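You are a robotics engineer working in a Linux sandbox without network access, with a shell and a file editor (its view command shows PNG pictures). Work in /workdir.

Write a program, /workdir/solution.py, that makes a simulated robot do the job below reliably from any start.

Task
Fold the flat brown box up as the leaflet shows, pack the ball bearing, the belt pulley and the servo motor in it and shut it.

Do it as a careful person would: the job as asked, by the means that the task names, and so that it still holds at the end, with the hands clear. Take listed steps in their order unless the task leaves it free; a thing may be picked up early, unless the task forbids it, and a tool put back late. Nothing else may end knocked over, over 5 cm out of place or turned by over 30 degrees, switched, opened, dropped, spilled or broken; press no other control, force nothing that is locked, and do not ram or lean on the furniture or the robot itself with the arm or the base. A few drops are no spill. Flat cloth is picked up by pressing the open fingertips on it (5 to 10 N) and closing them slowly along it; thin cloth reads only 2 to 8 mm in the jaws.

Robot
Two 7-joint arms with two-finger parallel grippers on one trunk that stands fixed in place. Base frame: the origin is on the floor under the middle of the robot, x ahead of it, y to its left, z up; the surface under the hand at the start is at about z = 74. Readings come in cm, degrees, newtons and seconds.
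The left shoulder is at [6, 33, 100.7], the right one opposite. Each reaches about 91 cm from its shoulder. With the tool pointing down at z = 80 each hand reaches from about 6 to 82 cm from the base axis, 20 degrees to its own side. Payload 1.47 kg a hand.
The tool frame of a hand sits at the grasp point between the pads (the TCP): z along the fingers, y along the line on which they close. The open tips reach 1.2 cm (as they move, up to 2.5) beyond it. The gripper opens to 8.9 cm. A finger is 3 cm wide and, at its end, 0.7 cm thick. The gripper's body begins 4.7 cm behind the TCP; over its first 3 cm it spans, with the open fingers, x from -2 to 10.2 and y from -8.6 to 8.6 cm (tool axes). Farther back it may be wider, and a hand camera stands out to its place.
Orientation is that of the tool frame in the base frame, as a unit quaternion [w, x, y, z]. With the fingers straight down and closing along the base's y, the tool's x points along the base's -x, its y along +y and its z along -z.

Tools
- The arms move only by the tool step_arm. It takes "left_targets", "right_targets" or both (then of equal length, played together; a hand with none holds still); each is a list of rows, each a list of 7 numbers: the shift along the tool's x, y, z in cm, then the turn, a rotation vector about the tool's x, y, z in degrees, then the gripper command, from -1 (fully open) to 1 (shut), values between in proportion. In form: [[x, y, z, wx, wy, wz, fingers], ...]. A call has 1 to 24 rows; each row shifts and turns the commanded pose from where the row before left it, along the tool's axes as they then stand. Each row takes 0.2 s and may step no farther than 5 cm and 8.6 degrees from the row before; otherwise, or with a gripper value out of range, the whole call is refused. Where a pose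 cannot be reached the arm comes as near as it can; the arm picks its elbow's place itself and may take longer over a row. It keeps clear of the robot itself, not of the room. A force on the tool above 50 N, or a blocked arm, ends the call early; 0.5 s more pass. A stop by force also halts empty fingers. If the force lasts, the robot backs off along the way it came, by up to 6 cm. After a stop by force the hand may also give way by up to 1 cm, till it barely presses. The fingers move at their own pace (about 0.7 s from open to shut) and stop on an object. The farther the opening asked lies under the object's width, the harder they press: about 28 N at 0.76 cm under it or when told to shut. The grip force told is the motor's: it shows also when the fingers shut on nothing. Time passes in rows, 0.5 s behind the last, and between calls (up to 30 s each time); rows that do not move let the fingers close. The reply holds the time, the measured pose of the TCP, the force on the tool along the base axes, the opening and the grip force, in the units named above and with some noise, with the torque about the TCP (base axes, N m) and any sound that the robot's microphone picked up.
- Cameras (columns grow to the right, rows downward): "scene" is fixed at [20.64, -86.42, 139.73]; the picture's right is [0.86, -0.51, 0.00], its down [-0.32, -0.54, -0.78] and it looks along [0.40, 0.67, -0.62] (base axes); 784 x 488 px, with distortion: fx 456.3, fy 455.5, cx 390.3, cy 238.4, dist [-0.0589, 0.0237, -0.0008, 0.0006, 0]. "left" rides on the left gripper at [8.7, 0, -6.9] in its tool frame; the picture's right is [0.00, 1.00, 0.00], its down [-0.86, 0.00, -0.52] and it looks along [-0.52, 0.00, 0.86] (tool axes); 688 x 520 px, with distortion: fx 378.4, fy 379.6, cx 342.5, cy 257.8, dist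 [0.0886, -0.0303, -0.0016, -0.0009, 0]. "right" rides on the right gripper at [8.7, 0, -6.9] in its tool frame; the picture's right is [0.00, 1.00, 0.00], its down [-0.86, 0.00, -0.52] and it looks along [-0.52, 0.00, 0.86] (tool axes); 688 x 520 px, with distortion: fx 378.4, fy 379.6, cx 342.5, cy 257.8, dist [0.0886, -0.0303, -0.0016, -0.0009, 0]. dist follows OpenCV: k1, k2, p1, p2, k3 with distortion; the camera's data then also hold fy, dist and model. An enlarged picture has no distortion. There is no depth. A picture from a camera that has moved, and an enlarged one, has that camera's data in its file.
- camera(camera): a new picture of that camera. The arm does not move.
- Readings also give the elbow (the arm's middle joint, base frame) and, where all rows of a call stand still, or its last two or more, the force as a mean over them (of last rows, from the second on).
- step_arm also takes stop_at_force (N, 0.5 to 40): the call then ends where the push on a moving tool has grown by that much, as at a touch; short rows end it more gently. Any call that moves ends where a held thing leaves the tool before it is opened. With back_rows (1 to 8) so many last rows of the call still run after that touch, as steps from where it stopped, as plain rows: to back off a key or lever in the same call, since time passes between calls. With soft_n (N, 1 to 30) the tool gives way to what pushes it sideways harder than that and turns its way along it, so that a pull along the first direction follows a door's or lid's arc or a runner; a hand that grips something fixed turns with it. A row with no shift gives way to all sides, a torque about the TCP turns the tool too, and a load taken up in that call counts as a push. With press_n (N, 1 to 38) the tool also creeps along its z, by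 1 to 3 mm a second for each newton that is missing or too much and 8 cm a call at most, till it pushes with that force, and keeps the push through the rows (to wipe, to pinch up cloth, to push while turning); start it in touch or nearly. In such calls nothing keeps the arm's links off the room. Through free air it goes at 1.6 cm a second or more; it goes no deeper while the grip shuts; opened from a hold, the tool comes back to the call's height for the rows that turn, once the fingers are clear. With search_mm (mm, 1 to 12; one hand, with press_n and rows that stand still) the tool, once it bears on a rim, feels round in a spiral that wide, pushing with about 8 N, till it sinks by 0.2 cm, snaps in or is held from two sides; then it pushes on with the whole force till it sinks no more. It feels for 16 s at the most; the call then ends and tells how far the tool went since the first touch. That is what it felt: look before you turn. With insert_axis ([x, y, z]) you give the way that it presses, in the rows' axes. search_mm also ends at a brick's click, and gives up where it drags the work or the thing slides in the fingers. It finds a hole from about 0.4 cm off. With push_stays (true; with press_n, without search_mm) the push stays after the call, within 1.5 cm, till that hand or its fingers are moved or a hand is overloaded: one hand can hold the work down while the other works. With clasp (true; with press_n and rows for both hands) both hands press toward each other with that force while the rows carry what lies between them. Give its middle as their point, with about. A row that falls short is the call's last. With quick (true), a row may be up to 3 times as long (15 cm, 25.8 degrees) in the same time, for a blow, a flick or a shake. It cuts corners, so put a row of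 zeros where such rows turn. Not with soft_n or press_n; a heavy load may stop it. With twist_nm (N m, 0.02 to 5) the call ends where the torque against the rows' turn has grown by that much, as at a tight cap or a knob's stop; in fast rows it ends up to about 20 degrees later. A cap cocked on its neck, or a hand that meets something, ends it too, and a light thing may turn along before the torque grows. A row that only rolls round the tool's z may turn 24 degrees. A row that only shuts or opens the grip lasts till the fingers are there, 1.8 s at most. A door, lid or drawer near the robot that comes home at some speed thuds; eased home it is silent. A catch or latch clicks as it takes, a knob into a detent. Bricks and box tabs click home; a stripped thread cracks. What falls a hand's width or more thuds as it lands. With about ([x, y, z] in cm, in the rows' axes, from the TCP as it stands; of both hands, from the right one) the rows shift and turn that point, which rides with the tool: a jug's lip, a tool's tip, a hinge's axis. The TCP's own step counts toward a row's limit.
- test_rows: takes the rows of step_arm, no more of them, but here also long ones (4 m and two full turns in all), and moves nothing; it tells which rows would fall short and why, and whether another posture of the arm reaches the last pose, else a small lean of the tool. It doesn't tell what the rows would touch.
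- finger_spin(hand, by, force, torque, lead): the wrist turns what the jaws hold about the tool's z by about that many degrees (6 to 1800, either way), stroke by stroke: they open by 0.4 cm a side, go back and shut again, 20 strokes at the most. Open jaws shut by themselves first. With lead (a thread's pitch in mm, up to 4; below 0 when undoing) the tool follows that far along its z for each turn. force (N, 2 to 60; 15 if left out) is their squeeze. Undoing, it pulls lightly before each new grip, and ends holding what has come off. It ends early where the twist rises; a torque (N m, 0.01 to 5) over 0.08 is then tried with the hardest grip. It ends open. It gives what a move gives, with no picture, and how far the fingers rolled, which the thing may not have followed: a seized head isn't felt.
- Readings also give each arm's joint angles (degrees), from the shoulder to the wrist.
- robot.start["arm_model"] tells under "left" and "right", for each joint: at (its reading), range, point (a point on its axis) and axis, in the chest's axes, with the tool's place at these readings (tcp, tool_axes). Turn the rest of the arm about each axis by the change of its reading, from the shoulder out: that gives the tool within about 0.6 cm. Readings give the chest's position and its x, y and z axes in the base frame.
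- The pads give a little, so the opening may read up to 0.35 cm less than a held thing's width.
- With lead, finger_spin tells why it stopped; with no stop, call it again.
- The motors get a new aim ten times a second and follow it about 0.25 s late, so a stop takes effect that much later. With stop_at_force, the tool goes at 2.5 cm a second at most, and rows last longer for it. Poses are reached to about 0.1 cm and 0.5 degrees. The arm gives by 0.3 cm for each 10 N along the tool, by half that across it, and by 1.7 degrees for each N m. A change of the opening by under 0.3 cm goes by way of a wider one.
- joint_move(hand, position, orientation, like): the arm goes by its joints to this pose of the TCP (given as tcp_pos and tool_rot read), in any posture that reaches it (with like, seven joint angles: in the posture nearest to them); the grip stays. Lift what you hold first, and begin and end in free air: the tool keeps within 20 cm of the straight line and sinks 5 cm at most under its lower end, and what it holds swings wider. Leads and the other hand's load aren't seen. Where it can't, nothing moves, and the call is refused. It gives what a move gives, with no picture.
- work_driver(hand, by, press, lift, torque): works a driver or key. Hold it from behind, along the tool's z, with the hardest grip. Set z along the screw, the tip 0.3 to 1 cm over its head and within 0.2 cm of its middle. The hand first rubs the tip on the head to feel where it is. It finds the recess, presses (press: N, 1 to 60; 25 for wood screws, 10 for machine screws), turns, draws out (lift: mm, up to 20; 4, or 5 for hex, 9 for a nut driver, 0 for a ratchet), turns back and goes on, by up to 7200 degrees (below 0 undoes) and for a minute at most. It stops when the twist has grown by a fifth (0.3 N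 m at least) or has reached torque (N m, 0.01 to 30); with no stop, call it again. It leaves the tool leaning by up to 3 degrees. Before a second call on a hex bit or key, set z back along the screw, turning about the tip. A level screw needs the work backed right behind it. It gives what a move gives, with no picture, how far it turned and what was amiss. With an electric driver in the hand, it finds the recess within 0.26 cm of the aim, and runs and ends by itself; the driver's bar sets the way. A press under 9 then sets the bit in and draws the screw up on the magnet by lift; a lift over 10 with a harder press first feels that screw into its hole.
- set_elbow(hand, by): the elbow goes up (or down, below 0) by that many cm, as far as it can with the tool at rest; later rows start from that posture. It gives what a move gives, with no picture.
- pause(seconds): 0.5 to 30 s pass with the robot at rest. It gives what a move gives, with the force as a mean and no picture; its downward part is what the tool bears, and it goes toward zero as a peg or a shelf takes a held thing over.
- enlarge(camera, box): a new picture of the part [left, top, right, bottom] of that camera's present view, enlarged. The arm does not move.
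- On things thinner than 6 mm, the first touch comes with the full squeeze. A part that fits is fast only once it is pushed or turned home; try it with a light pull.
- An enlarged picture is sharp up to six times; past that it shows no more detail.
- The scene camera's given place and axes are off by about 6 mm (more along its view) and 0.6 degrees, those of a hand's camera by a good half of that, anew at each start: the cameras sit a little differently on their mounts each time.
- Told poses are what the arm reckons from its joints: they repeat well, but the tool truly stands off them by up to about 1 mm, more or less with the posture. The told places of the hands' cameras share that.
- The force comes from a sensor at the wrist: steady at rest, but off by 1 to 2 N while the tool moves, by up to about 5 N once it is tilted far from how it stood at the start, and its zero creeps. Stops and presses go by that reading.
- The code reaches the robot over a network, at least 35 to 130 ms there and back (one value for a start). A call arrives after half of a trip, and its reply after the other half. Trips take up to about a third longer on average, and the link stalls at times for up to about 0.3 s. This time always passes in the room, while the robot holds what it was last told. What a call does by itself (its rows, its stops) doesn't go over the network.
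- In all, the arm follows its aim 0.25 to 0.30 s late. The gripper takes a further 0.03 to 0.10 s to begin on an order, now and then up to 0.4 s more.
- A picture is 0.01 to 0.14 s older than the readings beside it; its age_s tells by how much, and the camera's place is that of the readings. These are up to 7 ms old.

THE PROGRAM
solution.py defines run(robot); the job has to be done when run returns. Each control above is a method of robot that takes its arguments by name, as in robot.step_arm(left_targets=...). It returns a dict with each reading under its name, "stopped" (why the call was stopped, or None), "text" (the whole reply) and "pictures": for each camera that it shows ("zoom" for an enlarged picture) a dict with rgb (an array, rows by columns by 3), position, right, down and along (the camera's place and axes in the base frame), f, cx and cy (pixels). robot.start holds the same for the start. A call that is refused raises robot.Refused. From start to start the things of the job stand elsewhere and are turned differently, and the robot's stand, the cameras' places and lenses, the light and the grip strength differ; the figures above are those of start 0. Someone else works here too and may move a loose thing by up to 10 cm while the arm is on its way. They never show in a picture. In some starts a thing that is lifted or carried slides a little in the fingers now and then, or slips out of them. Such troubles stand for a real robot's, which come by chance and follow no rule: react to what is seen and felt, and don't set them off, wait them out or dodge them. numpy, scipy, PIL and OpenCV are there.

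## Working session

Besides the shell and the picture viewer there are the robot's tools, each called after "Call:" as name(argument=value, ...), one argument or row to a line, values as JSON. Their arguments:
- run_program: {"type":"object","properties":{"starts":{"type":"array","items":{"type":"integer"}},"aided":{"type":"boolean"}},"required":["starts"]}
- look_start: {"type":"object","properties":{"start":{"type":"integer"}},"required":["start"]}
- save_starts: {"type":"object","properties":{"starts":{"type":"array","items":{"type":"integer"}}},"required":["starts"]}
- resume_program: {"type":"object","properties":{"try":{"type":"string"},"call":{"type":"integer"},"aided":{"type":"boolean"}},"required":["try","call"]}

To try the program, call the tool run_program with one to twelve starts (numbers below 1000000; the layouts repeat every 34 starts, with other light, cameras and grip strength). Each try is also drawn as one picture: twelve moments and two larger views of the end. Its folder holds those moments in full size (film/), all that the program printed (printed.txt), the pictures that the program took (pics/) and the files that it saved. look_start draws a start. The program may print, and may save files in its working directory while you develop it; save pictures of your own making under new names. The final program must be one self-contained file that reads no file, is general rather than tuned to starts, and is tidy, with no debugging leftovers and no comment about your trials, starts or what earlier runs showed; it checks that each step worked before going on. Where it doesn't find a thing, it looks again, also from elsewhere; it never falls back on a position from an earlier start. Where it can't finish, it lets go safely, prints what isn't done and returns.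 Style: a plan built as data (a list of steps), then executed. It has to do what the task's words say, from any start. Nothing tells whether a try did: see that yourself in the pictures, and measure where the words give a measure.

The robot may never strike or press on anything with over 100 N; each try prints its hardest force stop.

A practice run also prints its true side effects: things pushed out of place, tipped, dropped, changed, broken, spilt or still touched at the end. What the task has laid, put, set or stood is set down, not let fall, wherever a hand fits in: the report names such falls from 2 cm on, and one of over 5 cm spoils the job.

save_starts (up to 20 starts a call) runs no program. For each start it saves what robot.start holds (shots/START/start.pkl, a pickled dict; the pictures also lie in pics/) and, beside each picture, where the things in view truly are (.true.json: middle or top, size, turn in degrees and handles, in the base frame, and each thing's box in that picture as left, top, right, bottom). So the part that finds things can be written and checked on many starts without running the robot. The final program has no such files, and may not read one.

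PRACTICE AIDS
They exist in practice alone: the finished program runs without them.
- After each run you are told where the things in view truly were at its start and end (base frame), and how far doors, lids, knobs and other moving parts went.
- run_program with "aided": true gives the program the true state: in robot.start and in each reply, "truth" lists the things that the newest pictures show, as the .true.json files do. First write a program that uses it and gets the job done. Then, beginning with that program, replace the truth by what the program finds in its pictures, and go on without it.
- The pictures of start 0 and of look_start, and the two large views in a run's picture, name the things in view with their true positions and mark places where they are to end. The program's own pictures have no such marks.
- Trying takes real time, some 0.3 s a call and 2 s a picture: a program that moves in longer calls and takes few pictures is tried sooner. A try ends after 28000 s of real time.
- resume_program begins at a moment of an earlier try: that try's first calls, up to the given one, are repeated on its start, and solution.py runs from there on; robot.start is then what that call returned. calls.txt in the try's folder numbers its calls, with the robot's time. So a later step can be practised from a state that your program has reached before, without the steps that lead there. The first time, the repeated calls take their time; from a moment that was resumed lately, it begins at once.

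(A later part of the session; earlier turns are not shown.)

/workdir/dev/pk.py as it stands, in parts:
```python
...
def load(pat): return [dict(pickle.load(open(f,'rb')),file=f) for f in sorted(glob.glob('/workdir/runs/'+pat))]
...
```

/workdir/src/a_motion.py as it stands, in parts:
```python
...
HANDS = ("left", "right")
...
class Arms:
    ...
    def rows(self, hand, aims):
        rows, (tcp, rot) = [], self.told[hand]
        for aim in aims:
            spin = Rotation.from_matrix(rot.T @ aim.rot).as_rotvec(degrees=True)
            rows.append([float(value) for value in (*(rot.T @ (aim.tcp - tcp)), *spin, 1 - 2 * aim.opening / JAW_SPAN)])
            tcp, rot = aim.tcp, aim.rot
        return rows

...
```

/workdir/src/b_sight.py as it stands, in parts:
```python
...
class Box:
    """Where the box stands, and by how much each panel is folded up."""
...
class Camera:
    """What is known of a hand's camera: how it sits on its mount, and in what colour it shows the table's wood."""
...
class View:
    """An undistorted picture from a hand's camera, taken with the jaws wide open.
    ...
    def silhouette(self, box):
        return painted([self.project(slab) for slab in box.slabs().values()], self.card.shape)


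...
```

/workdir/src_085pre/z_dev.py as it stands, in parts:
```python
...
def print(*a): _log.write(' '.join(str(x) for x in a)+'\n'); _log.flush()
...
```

```bash
cd /workdir; ./sm 085; echo; cat runs/085_start197/log.txt | cut -c1-220 | tail -60
```

```text
--- 085_start139
[0] place [51.0 -17.0 74.0] box [48.9 6.5 74.0] -40
[1] see 3 1.00 d[-0.02 -0.08] 0.49 [-0.37 0.05 0.02 -0.18 0.19 0.09]
[2] Trouble in 'move the parts out of the way': the belt pulley isn't between the jaws
[2] see 2 0.99 d[-0.01 -0.07] 0.39
[15] see 3 0.98 d[ 0.08 -0.29] -0.20 WT=29/80 LID=87/92
[15] The box is folded, packed and shut.
[15] END Sf=89 Sn=89 Eff=90 Efn=90 Ebf=90 Ebn=90 FW=90 WT=80 IW=99 BW=89 LID=92 Wf=93 Wn=93 FL=88 {'ball bearing': '[-5.6 1.0 1.2]', 'belt pulley': '[-0.2 -1.4 1.2]', 'servo motor': '[5.5 1.0 1.2]'}
worst pose error 0.29
--- 085_start142
[0] place [51.0 -17.0 74.0] box [62.5 -17.8 74.0] -21
[1] see 3 1.00 d[ 0.19 -0.12] -0.14 LID=2/-0 [0.01 -0.24 -0.37 -0.03 0.06 0.01]
[15] see 3 0.99 d[ 0.08 -0.19] -0.24 WT=73/81 LID=87/91
[15] The box is folded, packed and shut.
[15] END Sf=89 Sn=89 Eff=90 Efn=90 Ebf=90 Ebn=90 FW=90 WT=81 IW=98 BW=90 LID=91 Wf=93 Wn=93 FL=89 {'ball bearing': '[-5.4 1.0 1.2]', 'belt pulley': '[0.3 -1.3 1.2]', 'servo motor': '[5.6 1.1 1.2]'}
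worst pose error 0.2
--- 085_start145
[0] place [51.0 -17.0 74.0] box [61.7 -28.3 74.0] -11
[1] see 3 0.99 d[-0.13 0.07] 0.18 [0.17 0.20 0.22 -0.03 -0.01 -0.03]
[9] see 2 0.99 d[-0.20 0.03] 0.19 WT=28/82
[10] see 2 0.99 d[-0.13 0.01] 0.02 WT=27/82
[11] see 2 0.99 d[-0.22 0.07] 0.93 WT=28/81
[12] see 2 0.99 d[-0.17 0.08] 0.91 WT=23/81
[13] see 2 0.99 d[-0.19 0.05] 0.89 WT=20/81
[14] see 2 1.00 d[-0.18 0.07] 0.92 WT=24/81
[15] see 3 0.99 d[-0.00 -0.04] 0.42 WT=19/81 LID=88/91
[15] The box is folded, packed and shut.
[15] END Sf=89 Sn=89 Eff=90 Efn=90 Ebf=90 Ebn=90 FW=90 WT=81 IW=98 BW=90 LID=91 Wf=92 Wn=93 FL=89 {'ball bearing': '[-5.8 1.1 1.2]', 'belt pulley': '[-0.3 -1.1 1.2]', 'servo motor': '[5.2 1.3 1.2]'}
worst pose error 0.22
--- 085_start151
[0] place [51.0 -17.0 74.0] box [55.2 -31.4 74.0] 15
[1] see 3 1.00 d[ 0.03 -0.05] -0.54 [0.14 0.24 -0.07 0.12 -0.16 -0.05]
[15] see 3 0.99 d[ 0.06 -0.32] -0.98 WT=29/81 LID=87/91
[15] The box is folded, packed and shut.
[15] END Sf=89 Sn=89 Eff=90 Efn=90 Ebf=90 Ebn=90 FW=90 WT=81 IW=98 BW=90 LID=91 Wf=92 Wn=93 FL=89 {'ball bearing': '[-5.7 1.1 1.2]', 'belt pulley': '[-0.2 -1.4 1.2]', 'servo motor': '[5.5 0.9 1.2]'}
worst pose error 0.32
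--- 085_start156
[0] place [50.0 -17.0 74.0] box [52.4 -4.7 74.0] 11
[1] see 3 0.99 d[-0.04 -0.00] -0.31 LID=-6/0 [0.13 0.48 -0.16 -0.04 -0.16 -0.05]
[15] see 3 0.98 d[-0.06 -0.41] -0.59 WT=108/81
[15] The box is folded, packed and shut.
[15] END Sf=89 Sn=89 Eff=90 Efn=90 Ebf=90 Ebn=90 FW=90 WT=81 IW=98 BW=90 LID=91 Wf=92 Wn=93 FL=90 {'ball bearing': '[-5.7 1.1 1.2]', 'belt pulley': '[-0.2 -1.3 1.2]', 'servo motor': '[5.5 1.0 1.2]'}
worst pose error 0.41
--- 085_start157
[0] place [54.5 -17.0 74.0] box [65.4 -15.4 74.0] -18
[1] see 3 0.92 d[ 0.24 0.25] -0.41
[1] see 3 1.00 d[ 0.17 -0.14] 0.08 LID=2/0 [0.35 0.21 -0.52 0.04 0.18 -0.02]
[15] see 3 1.00 d[ 0.11 -0.34] 0.04 WT=74/80 LID=89/91
[15] The box is folded, packed and shut.
[15] END Sf=89 Sn=89 Eff=90 Efn=90 Ebf=90 Ebn=90 FW=90 WT=80 IW=99 BW=90 LID=91 Wf=93 Wn=93 FL=89 {'ball bearing': '[-5.3 1.0 1.2]', 'belt pulley': '[0.3 -1.5 1.2]', 'servo motor': '[5.7 1.1 1.2]'}
worst pose error 0.34
--- 085_start163
[0] place [47.5 -17.0 74.0] box [51.2 -12.6 74.0] 5
[1] see 3 1.00 d[ 0.08 -0.01] 0.77 [-0.15 0.20 0.52 0.04 -0.01 0.02]
[8] see 2 1.00 d[ 0.13 0.09] 0.83 FW=51/45 WT=8/18
[9] see 2 1.00 d[ 0.10 0.04] 0.42 WT=29/81
[10] see 2 1.00 d[ 0.04 0.10] 0.67 WT=29/81
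[11]   245 mv L[0.07 -18.54 0.51]F[-0.4 1.7 3.4] R[-7.91 -25.96 0.74]F[-8.0 1.3 13.7] q[98,-3,-98,155,-7,25,-174] box[0.2 -1.2 4.3]-1/29 STOP stopped in row 2 (right hand): the force on the tool passed its limit at 55
[11] stops so far: 1, the hardest at 55 N
[11] Trouble in 'raise the back wall and fold the lid's wings and flap': stopped in row 2 (right hand): the force on the tool passed its limit at 55 N (the readings are from after the stop); the commanded pose is now the measured one
[11] see 2 1.00 d[ 0.04 0.03] 0.18 WT=23/80
[11] see 2 1.00 d[-0.01 0.02] 0.15 WT=24/80
[12] see 2 1.00 d[-0.02 0.06] 0.14 WT=21/80
[13] see 2 1.00 d[-0.02 0.05] 0.18 WT=24/80
[14] see 2 1.00 d[-0.03 0.03] 0.15 WT=24/80
[15] see 3 0.99 d[ 0.17 -0.14] 0.06 WT=26/80
[15] The box is folded, packed and shut.
[15] END Sf=89 Sn=89 Eff=90 Efn=90 Ebf=90 Ebn=90 FW=90 WT=80 IW=99 BW=90 LID=91 Wf=92 Wn=101 FL=89 {'ball bearing': '[-5.8 1.1 1.2]', 'belt pulley': '[-0.2 -1.2 1.2]', 'servo motor': '[5.3 1.1 1.2]'}
worst pose error 0.17
--- 085_start166
[0] place [51.0 -17.0 74.0] box [58.7 -9.1 74.0] -28
[1] see 3 1.00 d[-0.10 -0.11] 0.25 LID=-3/0 [-0.27 -0.07 0.07 0.12 -0.20 0.00]
[8] see 2 0.98 d[-0.21 -0.07] 0.49 FW=50/44
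[15] see 3 1.00 d[-0.10 -0.23] 0.46 WT=107/80
[15] The box is folded, packed and shut.
[15] END Sf=89 Sn=89 Eff=90 Efn=90 Ebf=90 Ebn=90 FW=90 WT=80 IW=99 BW=90 LID=91 Wf=92 Wn=93 FL=89 {'ball bearing': '[-5.6 1.1 1.2]', 'belt pulley': '[0.0 -1.2 1.2]', 'servo motor': '[5.1 1.1 1.2]'}
worst pose error 0.25
--- 085_start169
[0] place [51.0 -17.0 74.0] box [51.8 -5.5 74.0] 2
[1] see 3 1.00 d[ 0.04 -0.03] -0.26 [0.12 0.12 -0.31 0.29 0.17 0.01]
[15] see 3 0.97 d[ 0.02 -0.29] -0.23 WT=108/81
[15] The box is folded, packed and shut.
[15] END Sf=89 Sn=89 Eff=90 Efn=90 Ebf=90 Ebn=90 FW=90 WT=81 IW=98 BW=90 LID=91 Wf=92 Wn=93 FL=89 {'ball bearing': '[-5.4 1.2 1.2]', 'belt pulley': '[0.1 -1.3 1.2]', 'servo motor': '[5.7 1.1 1.2]'}
worst pose error 0.29
--- 085_start190
[0] place [50.0 -17.0 74.0] box [52.2 -4.7 74.0] 11
[1] see 3 0.99 d[-0.09 0.07] -0.03 BW=7/-0 LID=-7/0 [0.09 -0.02 1.05 0.17 0.21 0.03]
[8] see 2 1.00 d[-0.09 -0.06] 0.29 FW=51/45 WT=10/19
[9] see 2 1.00 d[-0.02 -0.04] -0.11 WT=28/80
[10] see 2 0.99 d[ 0.03 -0.04] 0.14 WT=37/80
[11] see 2 1.00 d[-0.22 -0.11] 0.10 WT=36/80
[12] see 2 1.00 d[-0.15 -0.10] -0.00 WT=39/80
[13] see 2 1.00 d[-0.20 -0.07] 0.13 WT=34/80
[14] see 2 0.99 d[-0.15 -0.07] 0.01 WT=38/80
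[15] see 3 0.99 d[-0.03 -0.43] -0.44 WT=20/80
[15] The box is folded, packed and shut.
[15] END Sf=89 Sn=89 Eff=90 Efn=90 Ebf=90 Ebn=90 FW=90 WT=80 IW=99 BW=90 LID=91 Wf=92 Wn=93 FL=89 {'ball bearing': '[-5.9 1.0 1.2]', 'belt pulley': '[-0.2 -1.4 1.2]', 'servo motor': '[5.5 1.2 1.2]'}
worst pose error 0.43
--- 085_start197
[0] see 3 0.88 d[-0.10 0.29] 0.30
[0] place [47.0 -17.0 74.0] box [50.9 -12.2 74.0] 4
[1] see 3 0.40 d[-0.31 0.03] 0.73
[1] see 3 0.41 d[ 0.01 -0.12] 0.38 [0.24 -0.04 -0.07 0.00 0.14 -0.01]
[1] see 3 0.54 d[ 0.03 0.00] 0.08
[1] see 3 0.55 d[-0.15 0.22] 0.38 FW=7/-0 WT=-8/-0 IW=-9/-0 LID=-4/0 [0.02 0.04 0.22 0.14 0.17 0.03]
[1] see 3 0.52 d[-0.24 0.05] 0.39
[1] see 3 0.51 d[-0.06 0.06] 0.36 [0.19 -0.16 0.13 0.04 0.12 0.01]
[1] see 3 0.47 d[ 0.12 0.02] 0.20
[1] see 3 0.45 d[ 0.19 0.16] 0.18 LID=2/0 [-0.01 -0.00 0.00 0.22 0.20 0.06]
[1] Not done: calibrate the camera; move the parts out of the way; draw the blank within reach; fold up the near side; slide the blank to the work place; fold up the far side; turn the ears in; lift the front; roll the front wall over
[1] END {'ball bearing': '[14.4 30.4 0.9]', 'belt pulley': '[17.2 39.3 0.9]', 'servo motor': '[-4.6 32.3 0.9]'}
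worst pose error 0
--- 085_start231
[0] place [47.5 -17.0 74.0] box [51.1 -12.5 74.0] 4
[1] see 3 1.00 d[ 0.02 0.03] 0.23 LID=3/0 [0.10 -0.05 -0.18 -0.05 0.10 -0.01]
[8] see 2 1.00 d[ 0.10 -0.02] 0.05 WT=14/21
[11]   258 mv L[-0.00 -18.52 0.56]F[-0.9 1.6 3.8] R[-7.56 -25.96 0.76]F[-8.4 0.6 13.3] q[91,-4,-92,156,-11,24,-169] STOP stopped in row 2 (right hand): the force on the tool passed its limit at 55 N (the readings are 
[11] stops so far: 1, the hardest at 55 N
[11] Trouble in 'raise the back wall and fold the lid's wings and flap': stopped in row 2 (right hand): the force on the tool passed its limit at 55 N (the readings are from after the stop); the commanded pose is now the measured one
[11] see 2 1.00 d[ 0.03 0.00] -0.20 Wf=7/0 FL=9/0
[11] see 2 1.00 d[-0.05 -0.04] -0.19
[12]   333 mv L[-0.94 5.34 7.58] bearing[58.3 12.5 74.9]/0 STOP stopped in row 10 (left hand): the held thing left the tool
[12] Trouble in 'pack the ball bearing': stopped in row 10 (left hand): the held thing left the tool; the commanded pose is now the measured one
[12] see 2 1.00 d[-0.06 -0.02] -0.21
[15] see 3 1.00 d[-0.06 -0.16] -0.34 WT=74/80 LID=89/91
[15] The box is folded, packed and shut.
[15] END Sf=89 Sn=89 Eff=90 Efn=90 Ebf=90 Ebn=90 FW=90 WT=80 IW=99 BW=90 LID=91 Wf=92 Wn=101 FL=89 {'ball bearing': '[-5.8 1.3 1.2]', 'belt pulley': '[-0.2 -1.2 1.2]', 'servo motor': '[5.5 1.2 1.2]'}
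worst pose error 0.16

== 0 find the blank and the parts 0.0
  1 mv L[41.62 20.20 27.06] w8.88 R[54.59 -22.66 23.77] w8.88 box[51.0 -12.5 0.1]4/0 
  2 jm R[56.04 -27.99 37.50] q[4,-12,2,110,-2,62,7] w8.88 
  4 jm L[56.09 22.00 37.42] q[14,-9,0,107,-5,63,16] w8.88 
  6 jm L[66.03 1.99 37.41] q[37,30,-11,57,-4,76,29] w8.88 
see 3 0.88 d[-0.10  0.29]  0.30 
parts bearing[-0.2 -0.2] pulley[-0.4 0.1] motor[-0.0 -0.0]
place [47.0 -17.0 74.0] box [50.9 -12.2 74.0] 4
== 1 calibrate the camera 10.7
  8 jm L[-3.97 38.67 24.04] q[10,-17,0,130,0,66,11] w8.88 box[0.1 -0.3 0.1]-0/0 
  9 jm R[0.93 -10.15 33.47] q[14,-1,9,100,-20,82,96] w8.88 
 11 jm R[3.27 -7.21 33.42] q[15,-10,3,115,-7,56,21] w8.88 
 13 jm R[0.84 -3.84 33.46] q[26,-5,-14,107,18,72,-72] w8.88 
see 3 0.40 d[-0.31  0.03]  0.73 
see 3 0.41 d[ 0.01 -0.12]  0.38  [0.24 -0.04 -0.07 0.00 0.14 -0.01]
 15 jm R[0.90 -10.09 33.38] q[24,-1,-2,100,-20,82,96] w8.88 box[-0.0 0.1 0.1]-0/0 
 17 jm R[3.30 -7.25 33.40] q[18,-10,-1,115,-7,56,21] w8.88 
 19 jm R[0.84 -3.80 33.43] q[23,-5,-11,107,18,72,-73] w8.88 
see 3 0.54 d[ 0.03  0.00]  0.08 
see 3 0.55 d[-0.15  0.22]  0.38 FW=7/-0 WT=-8/-0 IW=-9/-0 LID=-4/0 [0.02 0.04 0.22 0.14 0.17 0.03]
 21 jm R[0.88 -10.09 33.42] q[22,-1,1,100,-20,82,96] w8.88 box[0.1 -0.2 0.1]-0/0 
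 23 jm R[3.26 -7.28 33.50] q[17,-10,1,115,-7,57,21] w8.88 
 25 jm R[0.86 -3.85 33.43] q[22,-5,-10,107,19,71,-73] w8.88 
see 3 0.52 d[-0.24  0.05]  0.39 
see 3 0.51 d[-0.06  0.06]  0.36  [0.19 -0.16 0.13 0.04 0.12 0.01]
 27 jm R[0.85 -10.12 33.43] q[21,-1,2,100,-20,82,96] w8.88 box[0.1 -0.1 0.1]-0/0 
 29 jm R[3.20 -7.24 33.44] q[16,-10,2,115,-7,56,21] w8.88 
 31 jm R[0.81 -3.85 33.41] q[21,-5,-9,107,19,72,-73] w8.88 
see 3 0.47 d[ 0.12  0.02]  0.20 
see 3 0.45 d[ 0.19  0.16]  0.18 LID=2/0 [-0.01 -0.00 0.00 0.22 0.20 0.06]
Not done: calibrate the camera; move the parts out of the way; draw the blank within reach; fold up the near side; slide the blank to the work place; fold up the far side; turn the ears in; lift the front; roll the front
END  {'ball bearing': '[14.4 30.4 0.9]', 'belt pulley': '[17.2 39.3 0.9]', 'servo motor': '[-4.6 32.3 0.9]'}
```

```bash
cd /workdir; ls runs/085_start197/ dev; cat > /tmp/show.py <<'E'
import sys,pickle,glob,numpy as np,cv2
sys.path.insert(0,'/workdir')
import importlib.util
exec(''.join(open(f).read() for f in sorted(glob.glob('/workdir/src/[a-y]*_*.py'))))
d=sys.argv[1]; fs=sorted(glob.glob(d+'/*.pkl'))
cams={h:Camera() for h in HANDS}; rows=[]
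for i,f in enumerate(fs):
    p=pickle.load(open(f,'rb')); v=View(p,cams[p['hand']])
    if str(i+1) in sys.argv[2].split(','):
        print(f,cams[p['hand']].wood)
        c=np.uint8((v.card+1)*127); r=np.uint8(np.clip(128+v.tint[...,0]*600,0,255))
        rows.append(np.hstack([p['rgb'][...,::-1],cv2.cvtColor(c,cv2.COLOR_GRAY2BGR),cv2.cvtColor(r,cv2.COLOR_GRAY2BGR)]))
cv2.imwrite('/workdir/v_show.png',cv2.resize(np.vstack(rows),None,fx=0.7,fy=0.7,interpolation=cv2.INTER_AREA))
E
python /tmp/show.py runs/085_start197 1,4,5
```

```text
dev:
e1.py
e2.py
e3.py
e4.py
e5.py
kin.py
lib.py
o2.py
outline.py
pk.py
sheet.py
sheet2.py
st.py
t1.py
t2.py
t3.py
t4.py
t5.py
t6.py
t7.py
top.py
v.py
x.py
x_drop.py
x_spike.py

runs/085_start197/:
01_s0_right.pkl
02_s0_left.pkl
03_s0_left.pkl
04_s1_right.pkl
05_s1_right.pkl
06_s1_right.pkl
07_s1_right.pkl
08_s1_right.pkl
09_s1_right.pkl
10_s1_right.pkl
11_s1_right.pkl
12_s1_right.pkl
13_s1_right.pkl
14_s1_right.pkl
15_s1_right.pkl
calls.txt
film
film.png
log.txt
pics
printed.txt
solution.py
runs/085_start197/01_s0_right.pkl [7.1477890e-04 2.6243925e-01 5.5537019e+00]
runs/085_start197/04_s1_right.pkl [7.1477890e-04 2.6243925e-01 5.5537019e+00]
runs/085_start197/05_s1_right.pkl [7.1477890e-04 2.6243925e-01 5.5537019e+00]
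```

View /workdir/v_show.png

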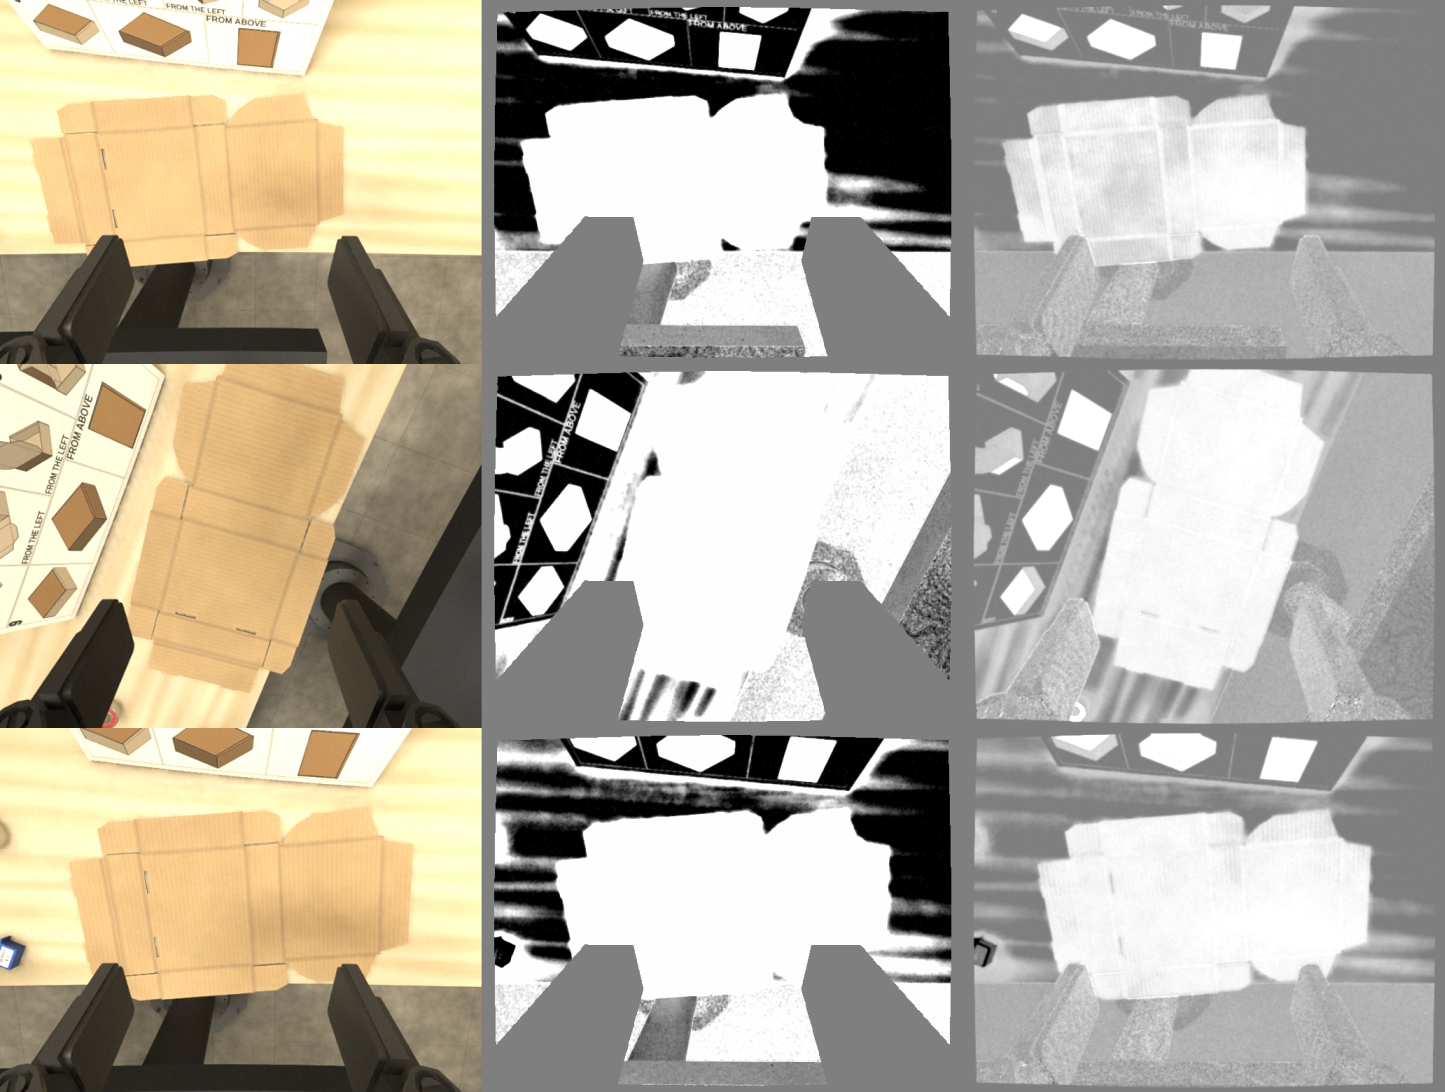

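```bash
cd /workdir; cat > dev/colstat.py <<'E'
import sys,pickle,glob,os,numpy as np,cv2,re
exec(''.join(open(f).read() for f in sorted(glob.glob('/workdir/src/[a-y]*_*.py'))))
seen=set()
for d in sorted(glob.glob('runs/0[6-9]*_start*'),reverse=True):
    st=int(d.split('start')[1])
    fs=sorted(glob.glob(d+'/0[1-6]_s[01]_*.pkl'))
    if st in seen or len(fs)<4: continue
    seen.add(st); cams={h:Camera() for h in HANDS}; out=[]
    for f in fs:
        p=pickle.load(open(f,'rb')); v=View(p,cams[p['hand']])
        if 'flat brown box' not in p['truth']: continue
        b=p['truth']['flat brown box']; box=Box(*b['centre'][:2],b['yaw']%360-180)
        rgb=cv2.undistort(np.float32(p['rgb']),v.lens,np.array(p['dist'],float))
        m=v.silhouette(box); inner=cv2.erode(m,np.ones((13,13)))>0; ringm=(cv2.dilate(m,np.ones((41,41)))>0)&~(cv2.dilate(m,np.ones((13,13)))>0)
        inner&=v.clear>0; ringm&=(v.clear>0)&(rgb[...,1]>0.6*np.median(rgb[inner][:,1]) if inner.any() else True)
        if inner.sum()<500 or ringm.sum()<300: continue
        ringm&=rgb[...,1]>np.median(rgb[inner][:,1])
        if ringm.sum()<300: continue
        t=v.tint+cams[p['hand']].wood
        out.append((p['hand'],np.median(rgb[ringm],0),(rgb[ringm][:,0]>250).mean(),np.median(t[ringm],0),np.median(t[inner],0),(rgb[inner][:,0]>250).mean()))
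    for h in HANDS:
        o=[x for x in out if x[0]==h]
        if o and h=='right': print(st,h[0],'ref %.2f %.2f'%tuple(cams[h].wood[:2]),' | '.join('%3d c%.1f w%.2f,%.2f c%.2f,%.2f'%(x[1][0],x[2],*x[3][:2],*x[4][:2]) for x in o[:3]))
E
python dev/colstat.py | sort -k5,5n | tail -70 | cut -c1-150
```

```text
129 r ref 0.08 0.14 214 c0.0 w0.08,0.15 c0.16,0.25 | 209 c0.0 w0.08,0.15 c0.16,0.26 | 219 c0.0 w0.08,0.15 c0.16,0.26
139 r ref 0.08 0.15 183 c0.0 w0.09,0.15 c0.17,0.27 | 186 c0.0 w0.09,0.16 c0.17,0.27 | 187 c0.0 w0.09,0.16 c0.17,0.27
166 r ref 0.07 0.15 166 c0.0 w0.08,0.16 c0.16,0.27 | 184 c0.0 w0.08,0.16 c0.17,0.27 | 166 c0.0 w0.08,0.16 c0.17,0.27
3 r ref 0.04 0.17 166 c0.0 w0.04,0.18 c0.13,0.29 | 165 c0.0 w0.04,0.19 c0.14,0.29 | 162 c0.0 w0.04,0.19 c0.13,0.29
156 r ref 0.08 0.18 184 c0.0 w0.08,0.19 c0.17,0.30 | 166 c0.0 w0.09,0.20 c0.18,0.31 | 174 c0.0 w0.09,0.20 c0.17,0.31
1 r ref 0.04 0.19 163 c0.0 w0.04,0.20 c0.12,0.30 | 182 c0.0 w0.04,0.20 c0.12,0.30 | 169 c0.0 w0.04,0.20 c0.12,0.30
117 r ref 0.07 0.19 185 c0.0 w0.08,0.20 c0.16,0.32 | 165 c0.0 w0.08,0.20 c0.16,0.32 | 158 c0.0 w0.08,0.21 c0.16,0.32
126 r ref 0.08 0.19 177 c0.0 w0.07,0.19 c0.16,0.30 | 170 c0.0 w0.07,0.19 c0.17,0.30 | 173 c0.0 w0.07,0.19 c0.16,0.30
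131 r ref 0.09 0.19 176 c0.0 w0.09,0.20 c0.18,0.30 | 181 c0.0 w0.09,0.20 c0.19,0.30 | 188 c0.0 w0.09,0.20 c0.18,0.30
132 r ref 0.09 0.19 179 c0.0 w0.10,0.19 c0.18,0.31 | 175 c0.0 w0.10,0.20 c0.18,0.31 | 171 c0.0 w0.10,0.20 c0.18,0.31
231 r ref 0.10 0.19 212 c0.0 w0.11,0.20 c0.18,0.31 | 251 c0.5 w0.10,0.20 c0.18,0.31 | 194 c0.0 w0.11,0.20 c0.19,0.32
113 r ref 0.10 0.20 192 c0.0 w0.10,0.21 c0.18,0.31 | 179 c0.0 w0.10,0.21 c0.19,0.32 | 174 c0.0 w0.10,0.21 c0.19,0.32
30 r ref 0.14 0.20 208 c0.0 w0.14,0.21 c0.22,0.31 | 195 c0.0 w0.14,0.21 c0.23,0.32 | 197 c0.0 w0.14,0.21 c0.22,0.32
121 r ref 0.10 0.21 180 c0.0 w0.10,0.22 c0.18,0.34 | 177 c0.0 w0.10,0.22 c0.19,0.34 | 165 c0.0 w0.10,0.22 c0.19,0.34
146 r ref 0.12 0.21 206 c0.0 w0.12,0.22 c0.20,0.34 | 198 c0.0 w0.12,0.23 c0.21,0.34 | 192 c0.0 w0.12,0.23 c0.21,0.34
151 r ref 0.10 0.21 186 c0.0 w0.10,0.22 c0.19,0.33 | 172 c0.0 w0.10,0.22 c0.19,0.33 | 156 c0.0 w0.11,0.23 c0.19,0.33
157 r ref 0.09 0.21 169 c0.0 w0.08,0.20 c0.17,0.31 | 175 c0.0 w0.09,0.21 c0.17,0.31 | 200 c0.0 w0.08,0.20 c0.17,0.31
169 r ref 0.09 0.21 183 c0.0 w0.10,0.23 c0.18,0.34 | 192 c0.0 w0.10,0.24 c0.18,0.34 | 185 c0.0 w0.10,0.24 c0.18,0.34
190 r ref 0.07 0.21 214 c0.0 w0.07,0.22 c0.15,0.33 | 210 c0.0 w0.07,0.22 c0.15,0.33 | 203 c0.0 w0.07,0.22 c0.15,0.33
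2 r ref 0.12 0.21 190 c0.0 w0.12,0.22 c0.20,0.32 | 177 c0.0 w0.13,0.23 c0.21,0.33 | 184 c0.0 w0.13,0.22 c0.20,0.32
4 r ref 0.09 0.21 216 c0.0 w0.09,0.22 c0.17,0.33 | 202 c0.0 w0.09,0.23 c0.17,0.33 | 202 c0.0 w0.09,0.23 c0.17,0.33
110 r ref 0.09 0.22 172 c0.0 w0.10,0.23 c0.18,0.35 | 168 c0.0 w0.10,0.23 c0.19,0.35 | 171 c0.0 w0.10,0.23 c0.18,0.35
111 r ref 0.07 0.22 174 c0.0 w0.07,0.21 c0.15,0.33 | 180 c0.0 w0.07,0.21 c0.15,0.33 | 169 c0.0 w0.07,0.22 c0.15,0.33
0 r ref 0.11 0.23 172 c0.0 w0.11,0.23 c0.21,0.34 | 168 c0.0 w0.11,0.23 c0.21,0.34
104 r ref 0.14 0.23 209 c0.0 w0.14,0.24 c0.22,0.35 | 197 c0.0 w0.15,0.25 c0.23,0.36 | 211 c0.0 w0.14,0.24 c0.23,0.35
112 r ref 0.08 0.23 191 c0.0 w0.09,0.24 c0.16,0.36 | 185 c0.0 w0.09,0.25 c0.17,0.36 | 192 c0.0 w0.09,0.24 c0.17,0.36
114 r ref 0.12 0.23 178 c0.0 w0.13,0.24 c0.22,0.33 | 164 c0.0 w0.13,0.25 c0.22,0.34 | 163 c0.0 w0.13,0.24 c0.23,0.34
125 r ref 0.14 0.23 197 c0.0 w0.14,0.23 c0.23,0.34 | 176 c0.0 w0.14,0.24 c0.24,0.34 | 183 c0.0 w0.14,0.24 c0.23,0.34
134 r ref 0.14 0.23 191 c0.0 w0.14,0.23 c0.22,0.34 | 181 c0.0 w0.14,0.23 c0.22,0.34 | 178 c0.0 w0.14,0.23 c0.22,0.34
135 r ref 0.10 0.23 215 c0.0 w0.11,0.24 c0.18,0.34 | 201 c0.0 w0.11,0.25 c0.18,0.35 | 206 c0.0 w0.11,0.24 c0.18,0.35
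145 r ref 0.14 0.23 189 c0.0 w0.13,0.23 c0.22,0.33 | 177 c0.0 w0.13,0.23 c0.22,0.33 | 174 c0.0 w0.14,0.23 c0.22,0.34
15 r ref 0.09 0.23 170 c0.0 w0.09,0.23 c0.18,0.35 | 154 c0.0 w0.09,0.23 c0.18,0.35 | 170 c0.0 w0.09,0.23 c0.17,0.35
118 r ref 0.14 0.24 204 c0.0 w0.14,0.23 c0.22,0.34 | 191 c0.0 w0.14,0.23 c0.22,0.35 | 196 c0.0 w0.14,0.23 c0.22,0.35
122 r ref 0.09 0.24 188 c0.0 w0.09,0.25 c0.17,0.37 | 188 c0.0 w0.09,0.26 c0.18,0.36 | 196 c0.0 w0.09,0.26 c0.18,0.36
130 r ref 0.11 0.24 200 c0.0 w0.11,0.25 c0.19,0.37 | 210 c0.0 w0.11,0.25 c0.19,0.37 | 206 c0.0 w0.11,0.26 c0.19,0.37
133 r ref 0.08 0.24 174 c0.0 w0.08,0.25 c0.16,0.35 | 183 c0.0 w0.08,0.25 c0.16,0.35 | 180 c0.0 w0.08,0.25 c0.16,0.35
116 r ref 0.15 0.25 215 c0.0 w0.15,0.25 c0.22,0.35 | 253 c0.6 w0.14,0.25 c0.22,0.35 | 208 c0.0 w0.15,0.25 c0.22,0.35
124 r ref 0.17 0.25 105 c0.0 w0.18,0.25 c0.27,0.39 |  93 c0.0 w0.18,0.26 c0.28,0.39 |  99 c0.0 w0.18,0.26 c0.27,0.39
142 r ref 0.13 0.25 198 c0.0 w0.13,0.24 c0.21,0.36 | 204 c0.0 w0.13,0.24 c0.21,0.36 | 219 c0.0 w0.13,0.24 c0.21,0.35
163 r ref 0.12 0.25 215 c0.0 w0.12,0.25 c0.20,0.36 | 217 c0.0 w0.13,0.26 c0.21,0.36 | 224 c0.0 w0.12,0.25 c0.20,0.36
26 r ref 0.12 0.25 193 c0.0 w0.12,0.25 c0.20,0.36
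107 r ref 0.12 0.26 172 c0.0 w0.13,0.26 c0.21,0.38 | 177 c0.0 w0.13,0.26 c0.21,0.38 | 185 c0.0 w0.13,0.27 c0.21,0.38
128 r ref 0.14 0.26 182 c0.0 w0.14,0.26 c0.23,0.37 | 173 c0.0 w0.14,0.26 c0.23,0.37 | 189 c0.0 w0.14,0.26 c0.23,0.37
197 r ref 0.00 0.26 254 c1.0 w0.00,0.22 c0.19,0.37 | 254 c0.9 w0.09,0.26 c0.20,0.38 | 254 c1.0 w0.00,0.25 c0.20,0.37
9 r ref 0.11 0.26 198 c0.0 w0.11,0.26 c0.19,0.37 | 202 c0.0 w0.10,0.26 c0.19,0.37 | 217 c0.0 w0.11,0.26 c0.19,0.36
120 r ref 0.10 0.27 158 c0.0 w0.11,0.28 c0.20,0.38 | 170 c0.0 w0.11,0.28 c0.21,0.37 | 154 c0.0 w0.11,0.28 c0.20,0.38
123 r ref 0.10 0.27 166 c0.0 w0.11,0.28 c0.19,0.37 | 169 c0.0 w0.11,0.28 c0.19,0.38 | 173 c0.0 w0.11,0.28 c0.19,0.38
127 r ref 0.16 0.27 201 c0.0 w0.17,0.29 c0.24,0.40 | 180 c0.0 w0.17,0.29 c0.25,0.40 | 186 c0.0 w0.17,0.30 c0.25,0.40
108 r ref 0.13 0.28 185 c0.0 w0.13,0.27 c0.21,0.38 | 189 c0.0 w0.13,0.28 c0.22,0.38 | 192 c0.0 w0.13,0.27 c0.21,0.38
102 r ref 0.14 0.29 182 c0.0 w0.14,0.29 c0.22,0.40 | 196 c0.0 w0.14,0.29 c0.22,0.40 | 185 c0.0 w0.14,0.29 c0.22,0.40
119 r ref 0.14 0.29 198 c0.0 w0.13,0.28 c0.21,0.40 | 186 c0.0 w0.14,0.28 c0.21,0.40 | 177 c0.0 w0.13,0.28 c0.21,0.40
21 r ref 0.13 0.29 174 c0.0 w0.13,0.28 c0.22,0.39 | 162 c0.0 w0.13,0.29 c0.22,0.39
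109 r ref 0.18 0.33 203 c0.0 w0.18,0.32 c0.26,0.44 | 200 c0.0 w0.18,0.32 c0.26,0.44 | 194 c0.0 w0.18,0.32 c0.26,0.44
```

```bash
cd /workdir; cat > dev/colstat2.py <<'E'
import sys,pickle,glob,os,numpy as np,cv2,re
exec(''.join(open(f).read() for f in sorted(glob.glob('/workdir/src/[a-y]*_*.py'))))
seen=set(); R=[]
for d in sorted(glob.glob('runs/0[6-9]*_start*'),reverse=True):
    st=int(d.split('start')[1])
    fs=sorted(glob.glob(d+'/0[1-6]_s[01]_*.pkl'))
    if st in seen or len(fs)<4: continue
    seen.add(st)
    for f in fs[:2]:
        p=pickle.load(open(f,'rb')); cam=Camera(); v=View(p,cam); rgb=np.float32(p['rgb']); H,W=rgb.shape[:2]
        m=np.zeros((H,W),np.uint8)
        for side in(-1,1): cv2.fillPoly(m,[np.int32((np.array([(0.27,0.72),(0.31,0.72),(0.40,0.9),(0.36,0.95),(0.27,0.95)])*[side,1]+[0.5,0])*[W,H])],1)
        c=rgb[m>0].mean(0); l=np.log(c)
        R.append((st,p['hand']=='right',*cam.wood,l[0]-l[1],l[1]-l[2],l[1],rgb.mean(),rgb[H//4:3*H//4,W//4:3*W//4].mean()))
        if st==197: cv2.imwrite(f'v_fm_{p["hand"]}.png',np.uint8(rgb[...,::-1]*(1-0.6*m[...,None])+150*m[...,None]*[0,1,0]*0.6))
R=np.array(R); ok=R[:,4]<5.45
np.set_printoptions(precision=3,suppress=True,linewidth=150)
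for k in (0,1):
    e=R[:,2+k]-R[:,5+k]; print(k,e[ok].mean(),e[ok].std(),np.abs(e[ok]-e[ok].mean()).max(),e[~ok],R[~ok,0])
print('wood light',np.percentile(np.exp(R[:,4]),[0,5,25,50,75,95,100]))
print('mean',np.percentile(R[:,8],[0,5,25,50,75,95,100]),'centre',np.percentile(R[:,9],[0,5,25,50,75,95,100]))
print(R[np.argsort(-R[:,4])[:8]]); print(R[np.argsort(R[:,4])[:5]])
E
python dev/colstat2.py
```

```text
0 0.030359633763631187 0.018196188136402062 0.12218583424886068 [-0.09] [197.]
1 0.05638180119650704 0.023280772634513905 0.12885854584830148 [0.07] [197.]
wood light [ 93.027 155.536 168.31  179.34  191.73  206.132 258.192]
mean [ 60.573  99.044 109.139 117.969 125.133 137.414 178.944] centre [ 67.507 105.572 121.555 133.777 143.57  155.311 193.976]
[[197.      1.      0.001   0.262   5.554   0.091   0.192   4.238 178.944 193.976]
 [116.      0.      0.108   0.189   5.435   0.068   0.103   3.925 136.988 152.259]
 [190.      0.      0.114   0.23    5.404   0.087   0.174   3.771 144.155 170.24 ]
 [107.      0.      0.099   0.25    5.35    0.072   0.221   3.46  128.927 157.118]
 [129.      1.      0.078   0.141   5.331   0.044   0.063   3.668 137.556 145.89 ]
 [190.      1.      0.066   0.207   5.33    0.04    0.172   3.586 141.785 163.234]
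 [102.      0.      0.063   0.19    5.324   0.016   0.121   3.516 124.553 143.693]
 [ 30.      0.      0.091   0.155   5.324   0.057   0.075   3.574 129.68  155.611]]
[[124.      1.      0.174   0.247   4.533   0.266   0.319   2.296  60.573  67.507]
 [157.      0.      0.108   0.208   5.009   0.058   0.116   3.386  90.73  101.952]
 [  3.      0.      0.104   0.189   5.032   0.061   0.119   3.355 100.608 111.031]
 [123.      1.      0.104   0.273   5.034   0.067   0.211   3.276  93.028  95.557]
 [120.      1.      0.105   0.266   5.036   0.083   0.227   3.283 103.27  110.666]]
```

Call:
save_starts(
  starts=[300,301,302,303,304,305,306,307,308,309,310,311,312,313,314,315,316,317,318,319],
)

```text
shots/300: start.pkl, pics/000_scene.true.json, pics/000_right.true.json, pics/000_left.true.json
shots/301: start.pkl, pics/000_scene.true.json, pics/000_right.true.json, pics/000_left.true.json
shots/302: start.pkl, pics/000_scene.true.json, pics/000_right.true.json, pics/000_left.true.json
shots/303: start.pkl, pics/000_scene.true.json, pics/000_right.true.json, pics/000_left.true.json
shots/304: start.pkl, pics/000_scene.true.json, pics/000_right.true.json, pics/000_left.true.json
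shots/305: start.pkl, pics/000_scene.true.json, pics/000_right.true.json, pics/000_left.true.json
shots/306: start.pkl, pics/000_scene.true.json, pics/000_right.true.json, pics/000_left.true.json
shots/307: start.pkl, pics/000_scene.true.json, pics/000_right.true.json, pics/000_left.true.json
shots/308: start.pkl, pics/000_scene.true.json, pics/000_right.true.json, pics/000_left.true.json
shots/309: start.pkl, pics/000_scene.true.json, pics/000_right.true.json, pics/000_left.true.json
shots/310: start.pkl, pics/000_scene.true.json, pics/000_right.true.json, pics/000_left.true.json
shots/311: start.pkl, pics/000_scene.true.json, pics/000_right.true.json, pics/000_left.true.json
shots/312: start.pkl, pics/000_scene.true.json, pics/000_right.true.json, pics/000_left.true.json
shots/313: start.pkl, pics/000_scene.true.json, pics/000_right.true.json, pics/000_left.true.json
shots/314: start.pkl, pics/000_scene.true.json, pics/000_right.true.json, pics/000_left.true.json
shots/315: start.pkl, pics/000_scene.true.json, pics/000_right.true.json, pics/000_left.true.json
shots/316: start.pkl, pics/000_scene.true.json, pics/000_right.true.json, pics/000_left.true.json
shots/317: start.pkl, pics/000_scene.true.json, pics/000_right.true.json, pics/000_left.true.json
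shots/318: start.pkl, pics/000_scene.true.json, pics/000_right.true.json, pics/000_left.true.json
shots/319: start.pkl, pics/000_scene.true.json, pics/000_right.true.json, pics/000_left.true.json
```

```bash
cd /workdir; ls shots/300 shots/300/pics
```

```text
shots/300:
pics
start.pkl

shots/300/pics:
000_left.json
000_left.png
000_left.true.json
000_right.json
000_right.png
000_right.true.json
000_scene.json
000_scene.png
000_scene.true.json
```

Call:
save_starts(
  starts=[320,321,322,323,324,325,326,327,328,329,330,331,332,333,334,335,336,337,338,339],
)

```text
shots/320: start.pkl, pics/000_scene.true.json, pics/000_right.true.json, pics/000_left.true.json
shots/321: start.pkl, pics/000_scene.true.json, pics/000_right.true.json, pics/000_left.true.json
shots/322: start.pkl, pics/000_scene.true.json, pics/000_right.true.json, pics/000_left.true.json
shots/323: start.pkl, pics/000_scene.true.json, pics/000_right.true.json, pics/000_left.true.json
shots/324: start.pkl, pics/000_scene.true.json, pics/000_right.true.json, pics/000_left.true.json
shots/325: start.pkl, pics/000_scene.true.json, pics/000_right.true.json, pics/000_left.true.json
shots/326: start.pkl, pics/000_scene.true.json, pics/000_right.true.json, pics/000_left.true.json
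shots/327: start.pkl, pics/000_scene.true.json, pics/000_right.true.json, pics/000_left.true.json
shots/328: start.pkl, pics/000_scene.true.json, pics/000_right.true.json, pics/000_left.true.json
shots/329: start.pkl, pics/000_scene.true.json, pics/000_right.true.json, pics/000_left.true.json
shots/330: start.pkl, pics/000_scene.true.json, pics/000_right.true.json, pics/000_left.true.json
shots/331: start.pkl, pics/000_scene.true.json, pics/000_right.true.json, pics/000_left.true.json
shots/332: start.pkl, pics/000_scene.true.json, pics/000_right.true.json, pics/000_left.true.json
shots/333: start.pkl, pics/000_scene.true.json, pics/000_right.true.json, pics/000_left.true.json
shots/334: start.pkl, pics/000_scene.true.json, pics/000_right.true.json, pics/000_left.true.json
shots/335: start.pkl, pics/000_scene.true.json, pics/000_right.true.json, pics/000_left.true.json
shots/336: start.pkl, pics/000_scene.true.json, pics/000_right.true.json, pics/000_left.true.json
shots/337: start.pkl, pics/000_scene.true.json, pics/000_right.true.json, pics/000_left.true.json
shots/338: start.pkl, pics/000_scene.true.json, pics/000_right.true.json, pics/000_left.true.json
shots/339: start.pkl, pics/000_scene.true.json, pics/000_right.true.json, pics/000_left.true.json
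```

Call:
save_starts(
  starts=[340,341,342,343,344,345,346,347,348,349,350,351,352,353,354,355,356,357,358,359],
)

```text
shots/340: start.pkl, pics/000_scene.true.json, pics/000_right.true.json, pics/000_left.true.json
shots/341: start.pkl, pics/000_scene.true.json, pics/000_right.true.json, pics/000_left.true.json
shots/342: start.pkl, pics/000_scene.true.json, pics/000_right.true.json, pics/000_left.true.json
shots/343: start.pkl, pics/000_scene.true.json, pics/000_right.true.json, pics/000_left.true.json
shots/344: start.pkl, pics/000_scene.true.json, pics/000_right.true.json, pics/000_left.true.json
shots/345: start.pkl, pics/000_scene.true.json, pics/000_right.true.json, pics/000_left.true.json
shots/346: start.pkl, pics/000_scene.true.json, pics/000_right.true.json, pics/000_left.true.json
shots/347: start.pkl, pics/000_scene.true.json, pics/000_right.true.json, pics/000_left.true.json
shots/348: start.pkl, pics/000_scene.true.json, pics/000_right.true.json, pics/000_left.true.json
shots/349: start.pkl, pics/000_scene.true.json, pics/000_right.true.json, pics/000_left.true.json
shots/350: start.pkl, pics/000_scene.true.json, pics/000_right.true.json, pics/000_left.true.json
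shots/351: start.pkl, pics/000_scene.true.json, pics/000_right.true.json, pics/000_left.true.json
shots/352: start.pkl, pics/000_scene.true.json, pics/000_right.true.json, pics/000_left.true.json
shots/353: start.pkl, pics/000_scene.true.json, pics/000_right.true.json, pics/000_left.true.json
shots/354: start.pkl, pics/000_scene.true.json, pics/000_right.true.json, pics/000_left.true.json
shots/355: start.pkl, pics/000_scene.true.json, pics/000_right.true.json, pics/000_left.true.json
shots/356: start.pkl, pics/000_scene.true.json, pics/000_right.true.json, pics/000_left.true.json
shots/357: start.pkl, pics/000_scene.true.json, pics/000_right.true.json, pics/000_left.true.json
shots/358: start.pkl, pics/000_scene.true.json, pics/000_right.true.json, pics/000_left.true.json
shots/359: start.pkl, pics/000_scene.true.json, pics/000_right.true.json, pics/000_left.true.json
```

Call:
save_starts(
  starts=[360,361,362,363,364,365,366,367,368,369,370,371,372,373,374,375,376,377,378,379],
)

```text
shots/360: start.pkl, pics/000_scene.true.json, pics/000_right.true.json, pics/000_left.true.json
shots/361: start.pkl, pics/000_scene.true.json, pics/000_right.true.json, pics/000_left.true.json
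shots/362: start.pkl, pics/000_scene.true.json, pics/000_right.true.json, pics/000_left.true.json
shots/363: start.pkl, pics/000_scene.true.json, pics/000_right.true.json, pics/000_left.true.json
shots/364: start.pkl, pics/000_scene.true.json, pics/000_right.true.json, pics/000_left.true.json
shots/365: start.pkl, pics/000_scene.true.json, pics/000_right.true.json, pics/000_left.true.json
shots/366: start.pkl, pics/000_scene.true.json, pics/000_right.true.json, pics/000_left.true.json
shots/367: start.pkl, pics/000_scene.true.json, pics/000_right.true.json, pics/000_left.true.json
shots/368: start.pkl, pics/000_scene.true.json, pics/000_right.true.json, pics/000_left.true.json
shots/369: start.pkl, pics/000_scene.true.json, pics/000_right.true.json, pics/000_left.true.json
shots/370: start.pkl, pics/000_scene.true.json, pics/000_right.true.json, pics/000_left.true.json
shots/371: start.pkl, pics/000_scene.true.json, pics/000_right.true.json, pics/000_left.true.json
shots/372: start.pkl, pics/000_scene.true.json, pics/000_right.true.json, pics/000_left.true.json
shots/373: start.pkl, pics/000_scene.true.json, pics/000_right.true.json, pics/000_left.true.json
shots/374: start.pkl, pics/000_scene.true.json, pics/000_right.true.json, pics/000_left.true.json
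shots/375: start.pkl, pics/000_scene.true.json, pics/000_right.true.json, pics/000_left.true.json
shots/376: start.pkl, pics/000_scene.true.json, pics/000_right.true.json, pics/000_left.true.json
shots/377: start.pkl, pics/000_scene.true.json, pics/000_right.true.json, pics/000_left.true.json
shots/378: start.pkl, pics/000_scene.true.json, pics/000_right.true.json, pics/000_left.true.json
shots/379: start.pkl, pics/000_scene.true.json, pics/000_right.true.json, pics/000_left.true.json
```

Call:
save_starts(
  starts=[380,381,382,383,384,385,386,387,388,389,390,391,392,393,394,395,396,397,398,399],
)

```text
shots/380: start.pkl, pics/000_scene.true.json, pics/000_right.true.json, pics/000_left.true.json
shots/381: start.pkl, pics/000_scene.true.json, pics/000_right.true.json, pics/000_left.true.json
shots/382: start.pkl, pics/000_scene.true.json, pics/000_right.true.json, pics/000_left.true.json
shots/383: start.pkl, pics/000_scene.true.json, pics/000_right.true.json, pics/000_left.true.json
shots/384: start.pkl, pics/000_scene.true.json, pics/000_right.true.json, pics/000_left.true.json
shots/385: start.pkl, pics/000_scene.true.json, pics/000_right.true.json, pics/000_left.true.json
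shots/386: start.pkl, pics/000_scene.true.json, pics/000_right.true.json, pics/000_left.true.json
shots/387: start.pkl, pics/000_scene.true.json, pics/000_right.true.json, pics/000_left.true.json
shots/388: start.pkl, pics/000_scene.true.json, pics/000_right.true.json, pics/000_left.true.json
shots/389: start.pkl, pics/000_scene.true.json, pics/000_right.true.json, pics/000_left.true.json
shots/390: start.pkl, pics/000_scene.true.json, pics/000_right.true.json, pics/000_left.true.json
shots/391: start.pkl, pics/000_scene.true.json, pics/000_right.true.json, pics/000_left.true.json
shots/392: start.pkl, pics/000_scene.true.json, pics/000_right.true.json, pics/000_left.true.json
shots/393: start.pkl, pics/000_scene.true.json, pics/000_right.true.json, pics/000_left.true.json
shots/394: start.pkl, pics/000_scene.true.json, pics/000_right.true.json, pics/000_left.true.json
shots/395: start.pkl, pics/000_scene.true.json, pics/000_right.true.json, pics/000_left.true.json
shots/396: start.pkl, pics/000_scene.true.json, pics/000_right.true.json, pics/000_left.true.json
shots/397: start.pkl, pics/000_scene.true.json, pics/000_right.true.json, pics/000_left.true.json
shots/398: start.pkl, pics/000_scene.true.json, pics/000_right.true.json, pics/000_left.true.json
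shots/399: start.pkl, pics/000_scene.true.json, pics/000_right.true.json, pics/000_left.true.json
```

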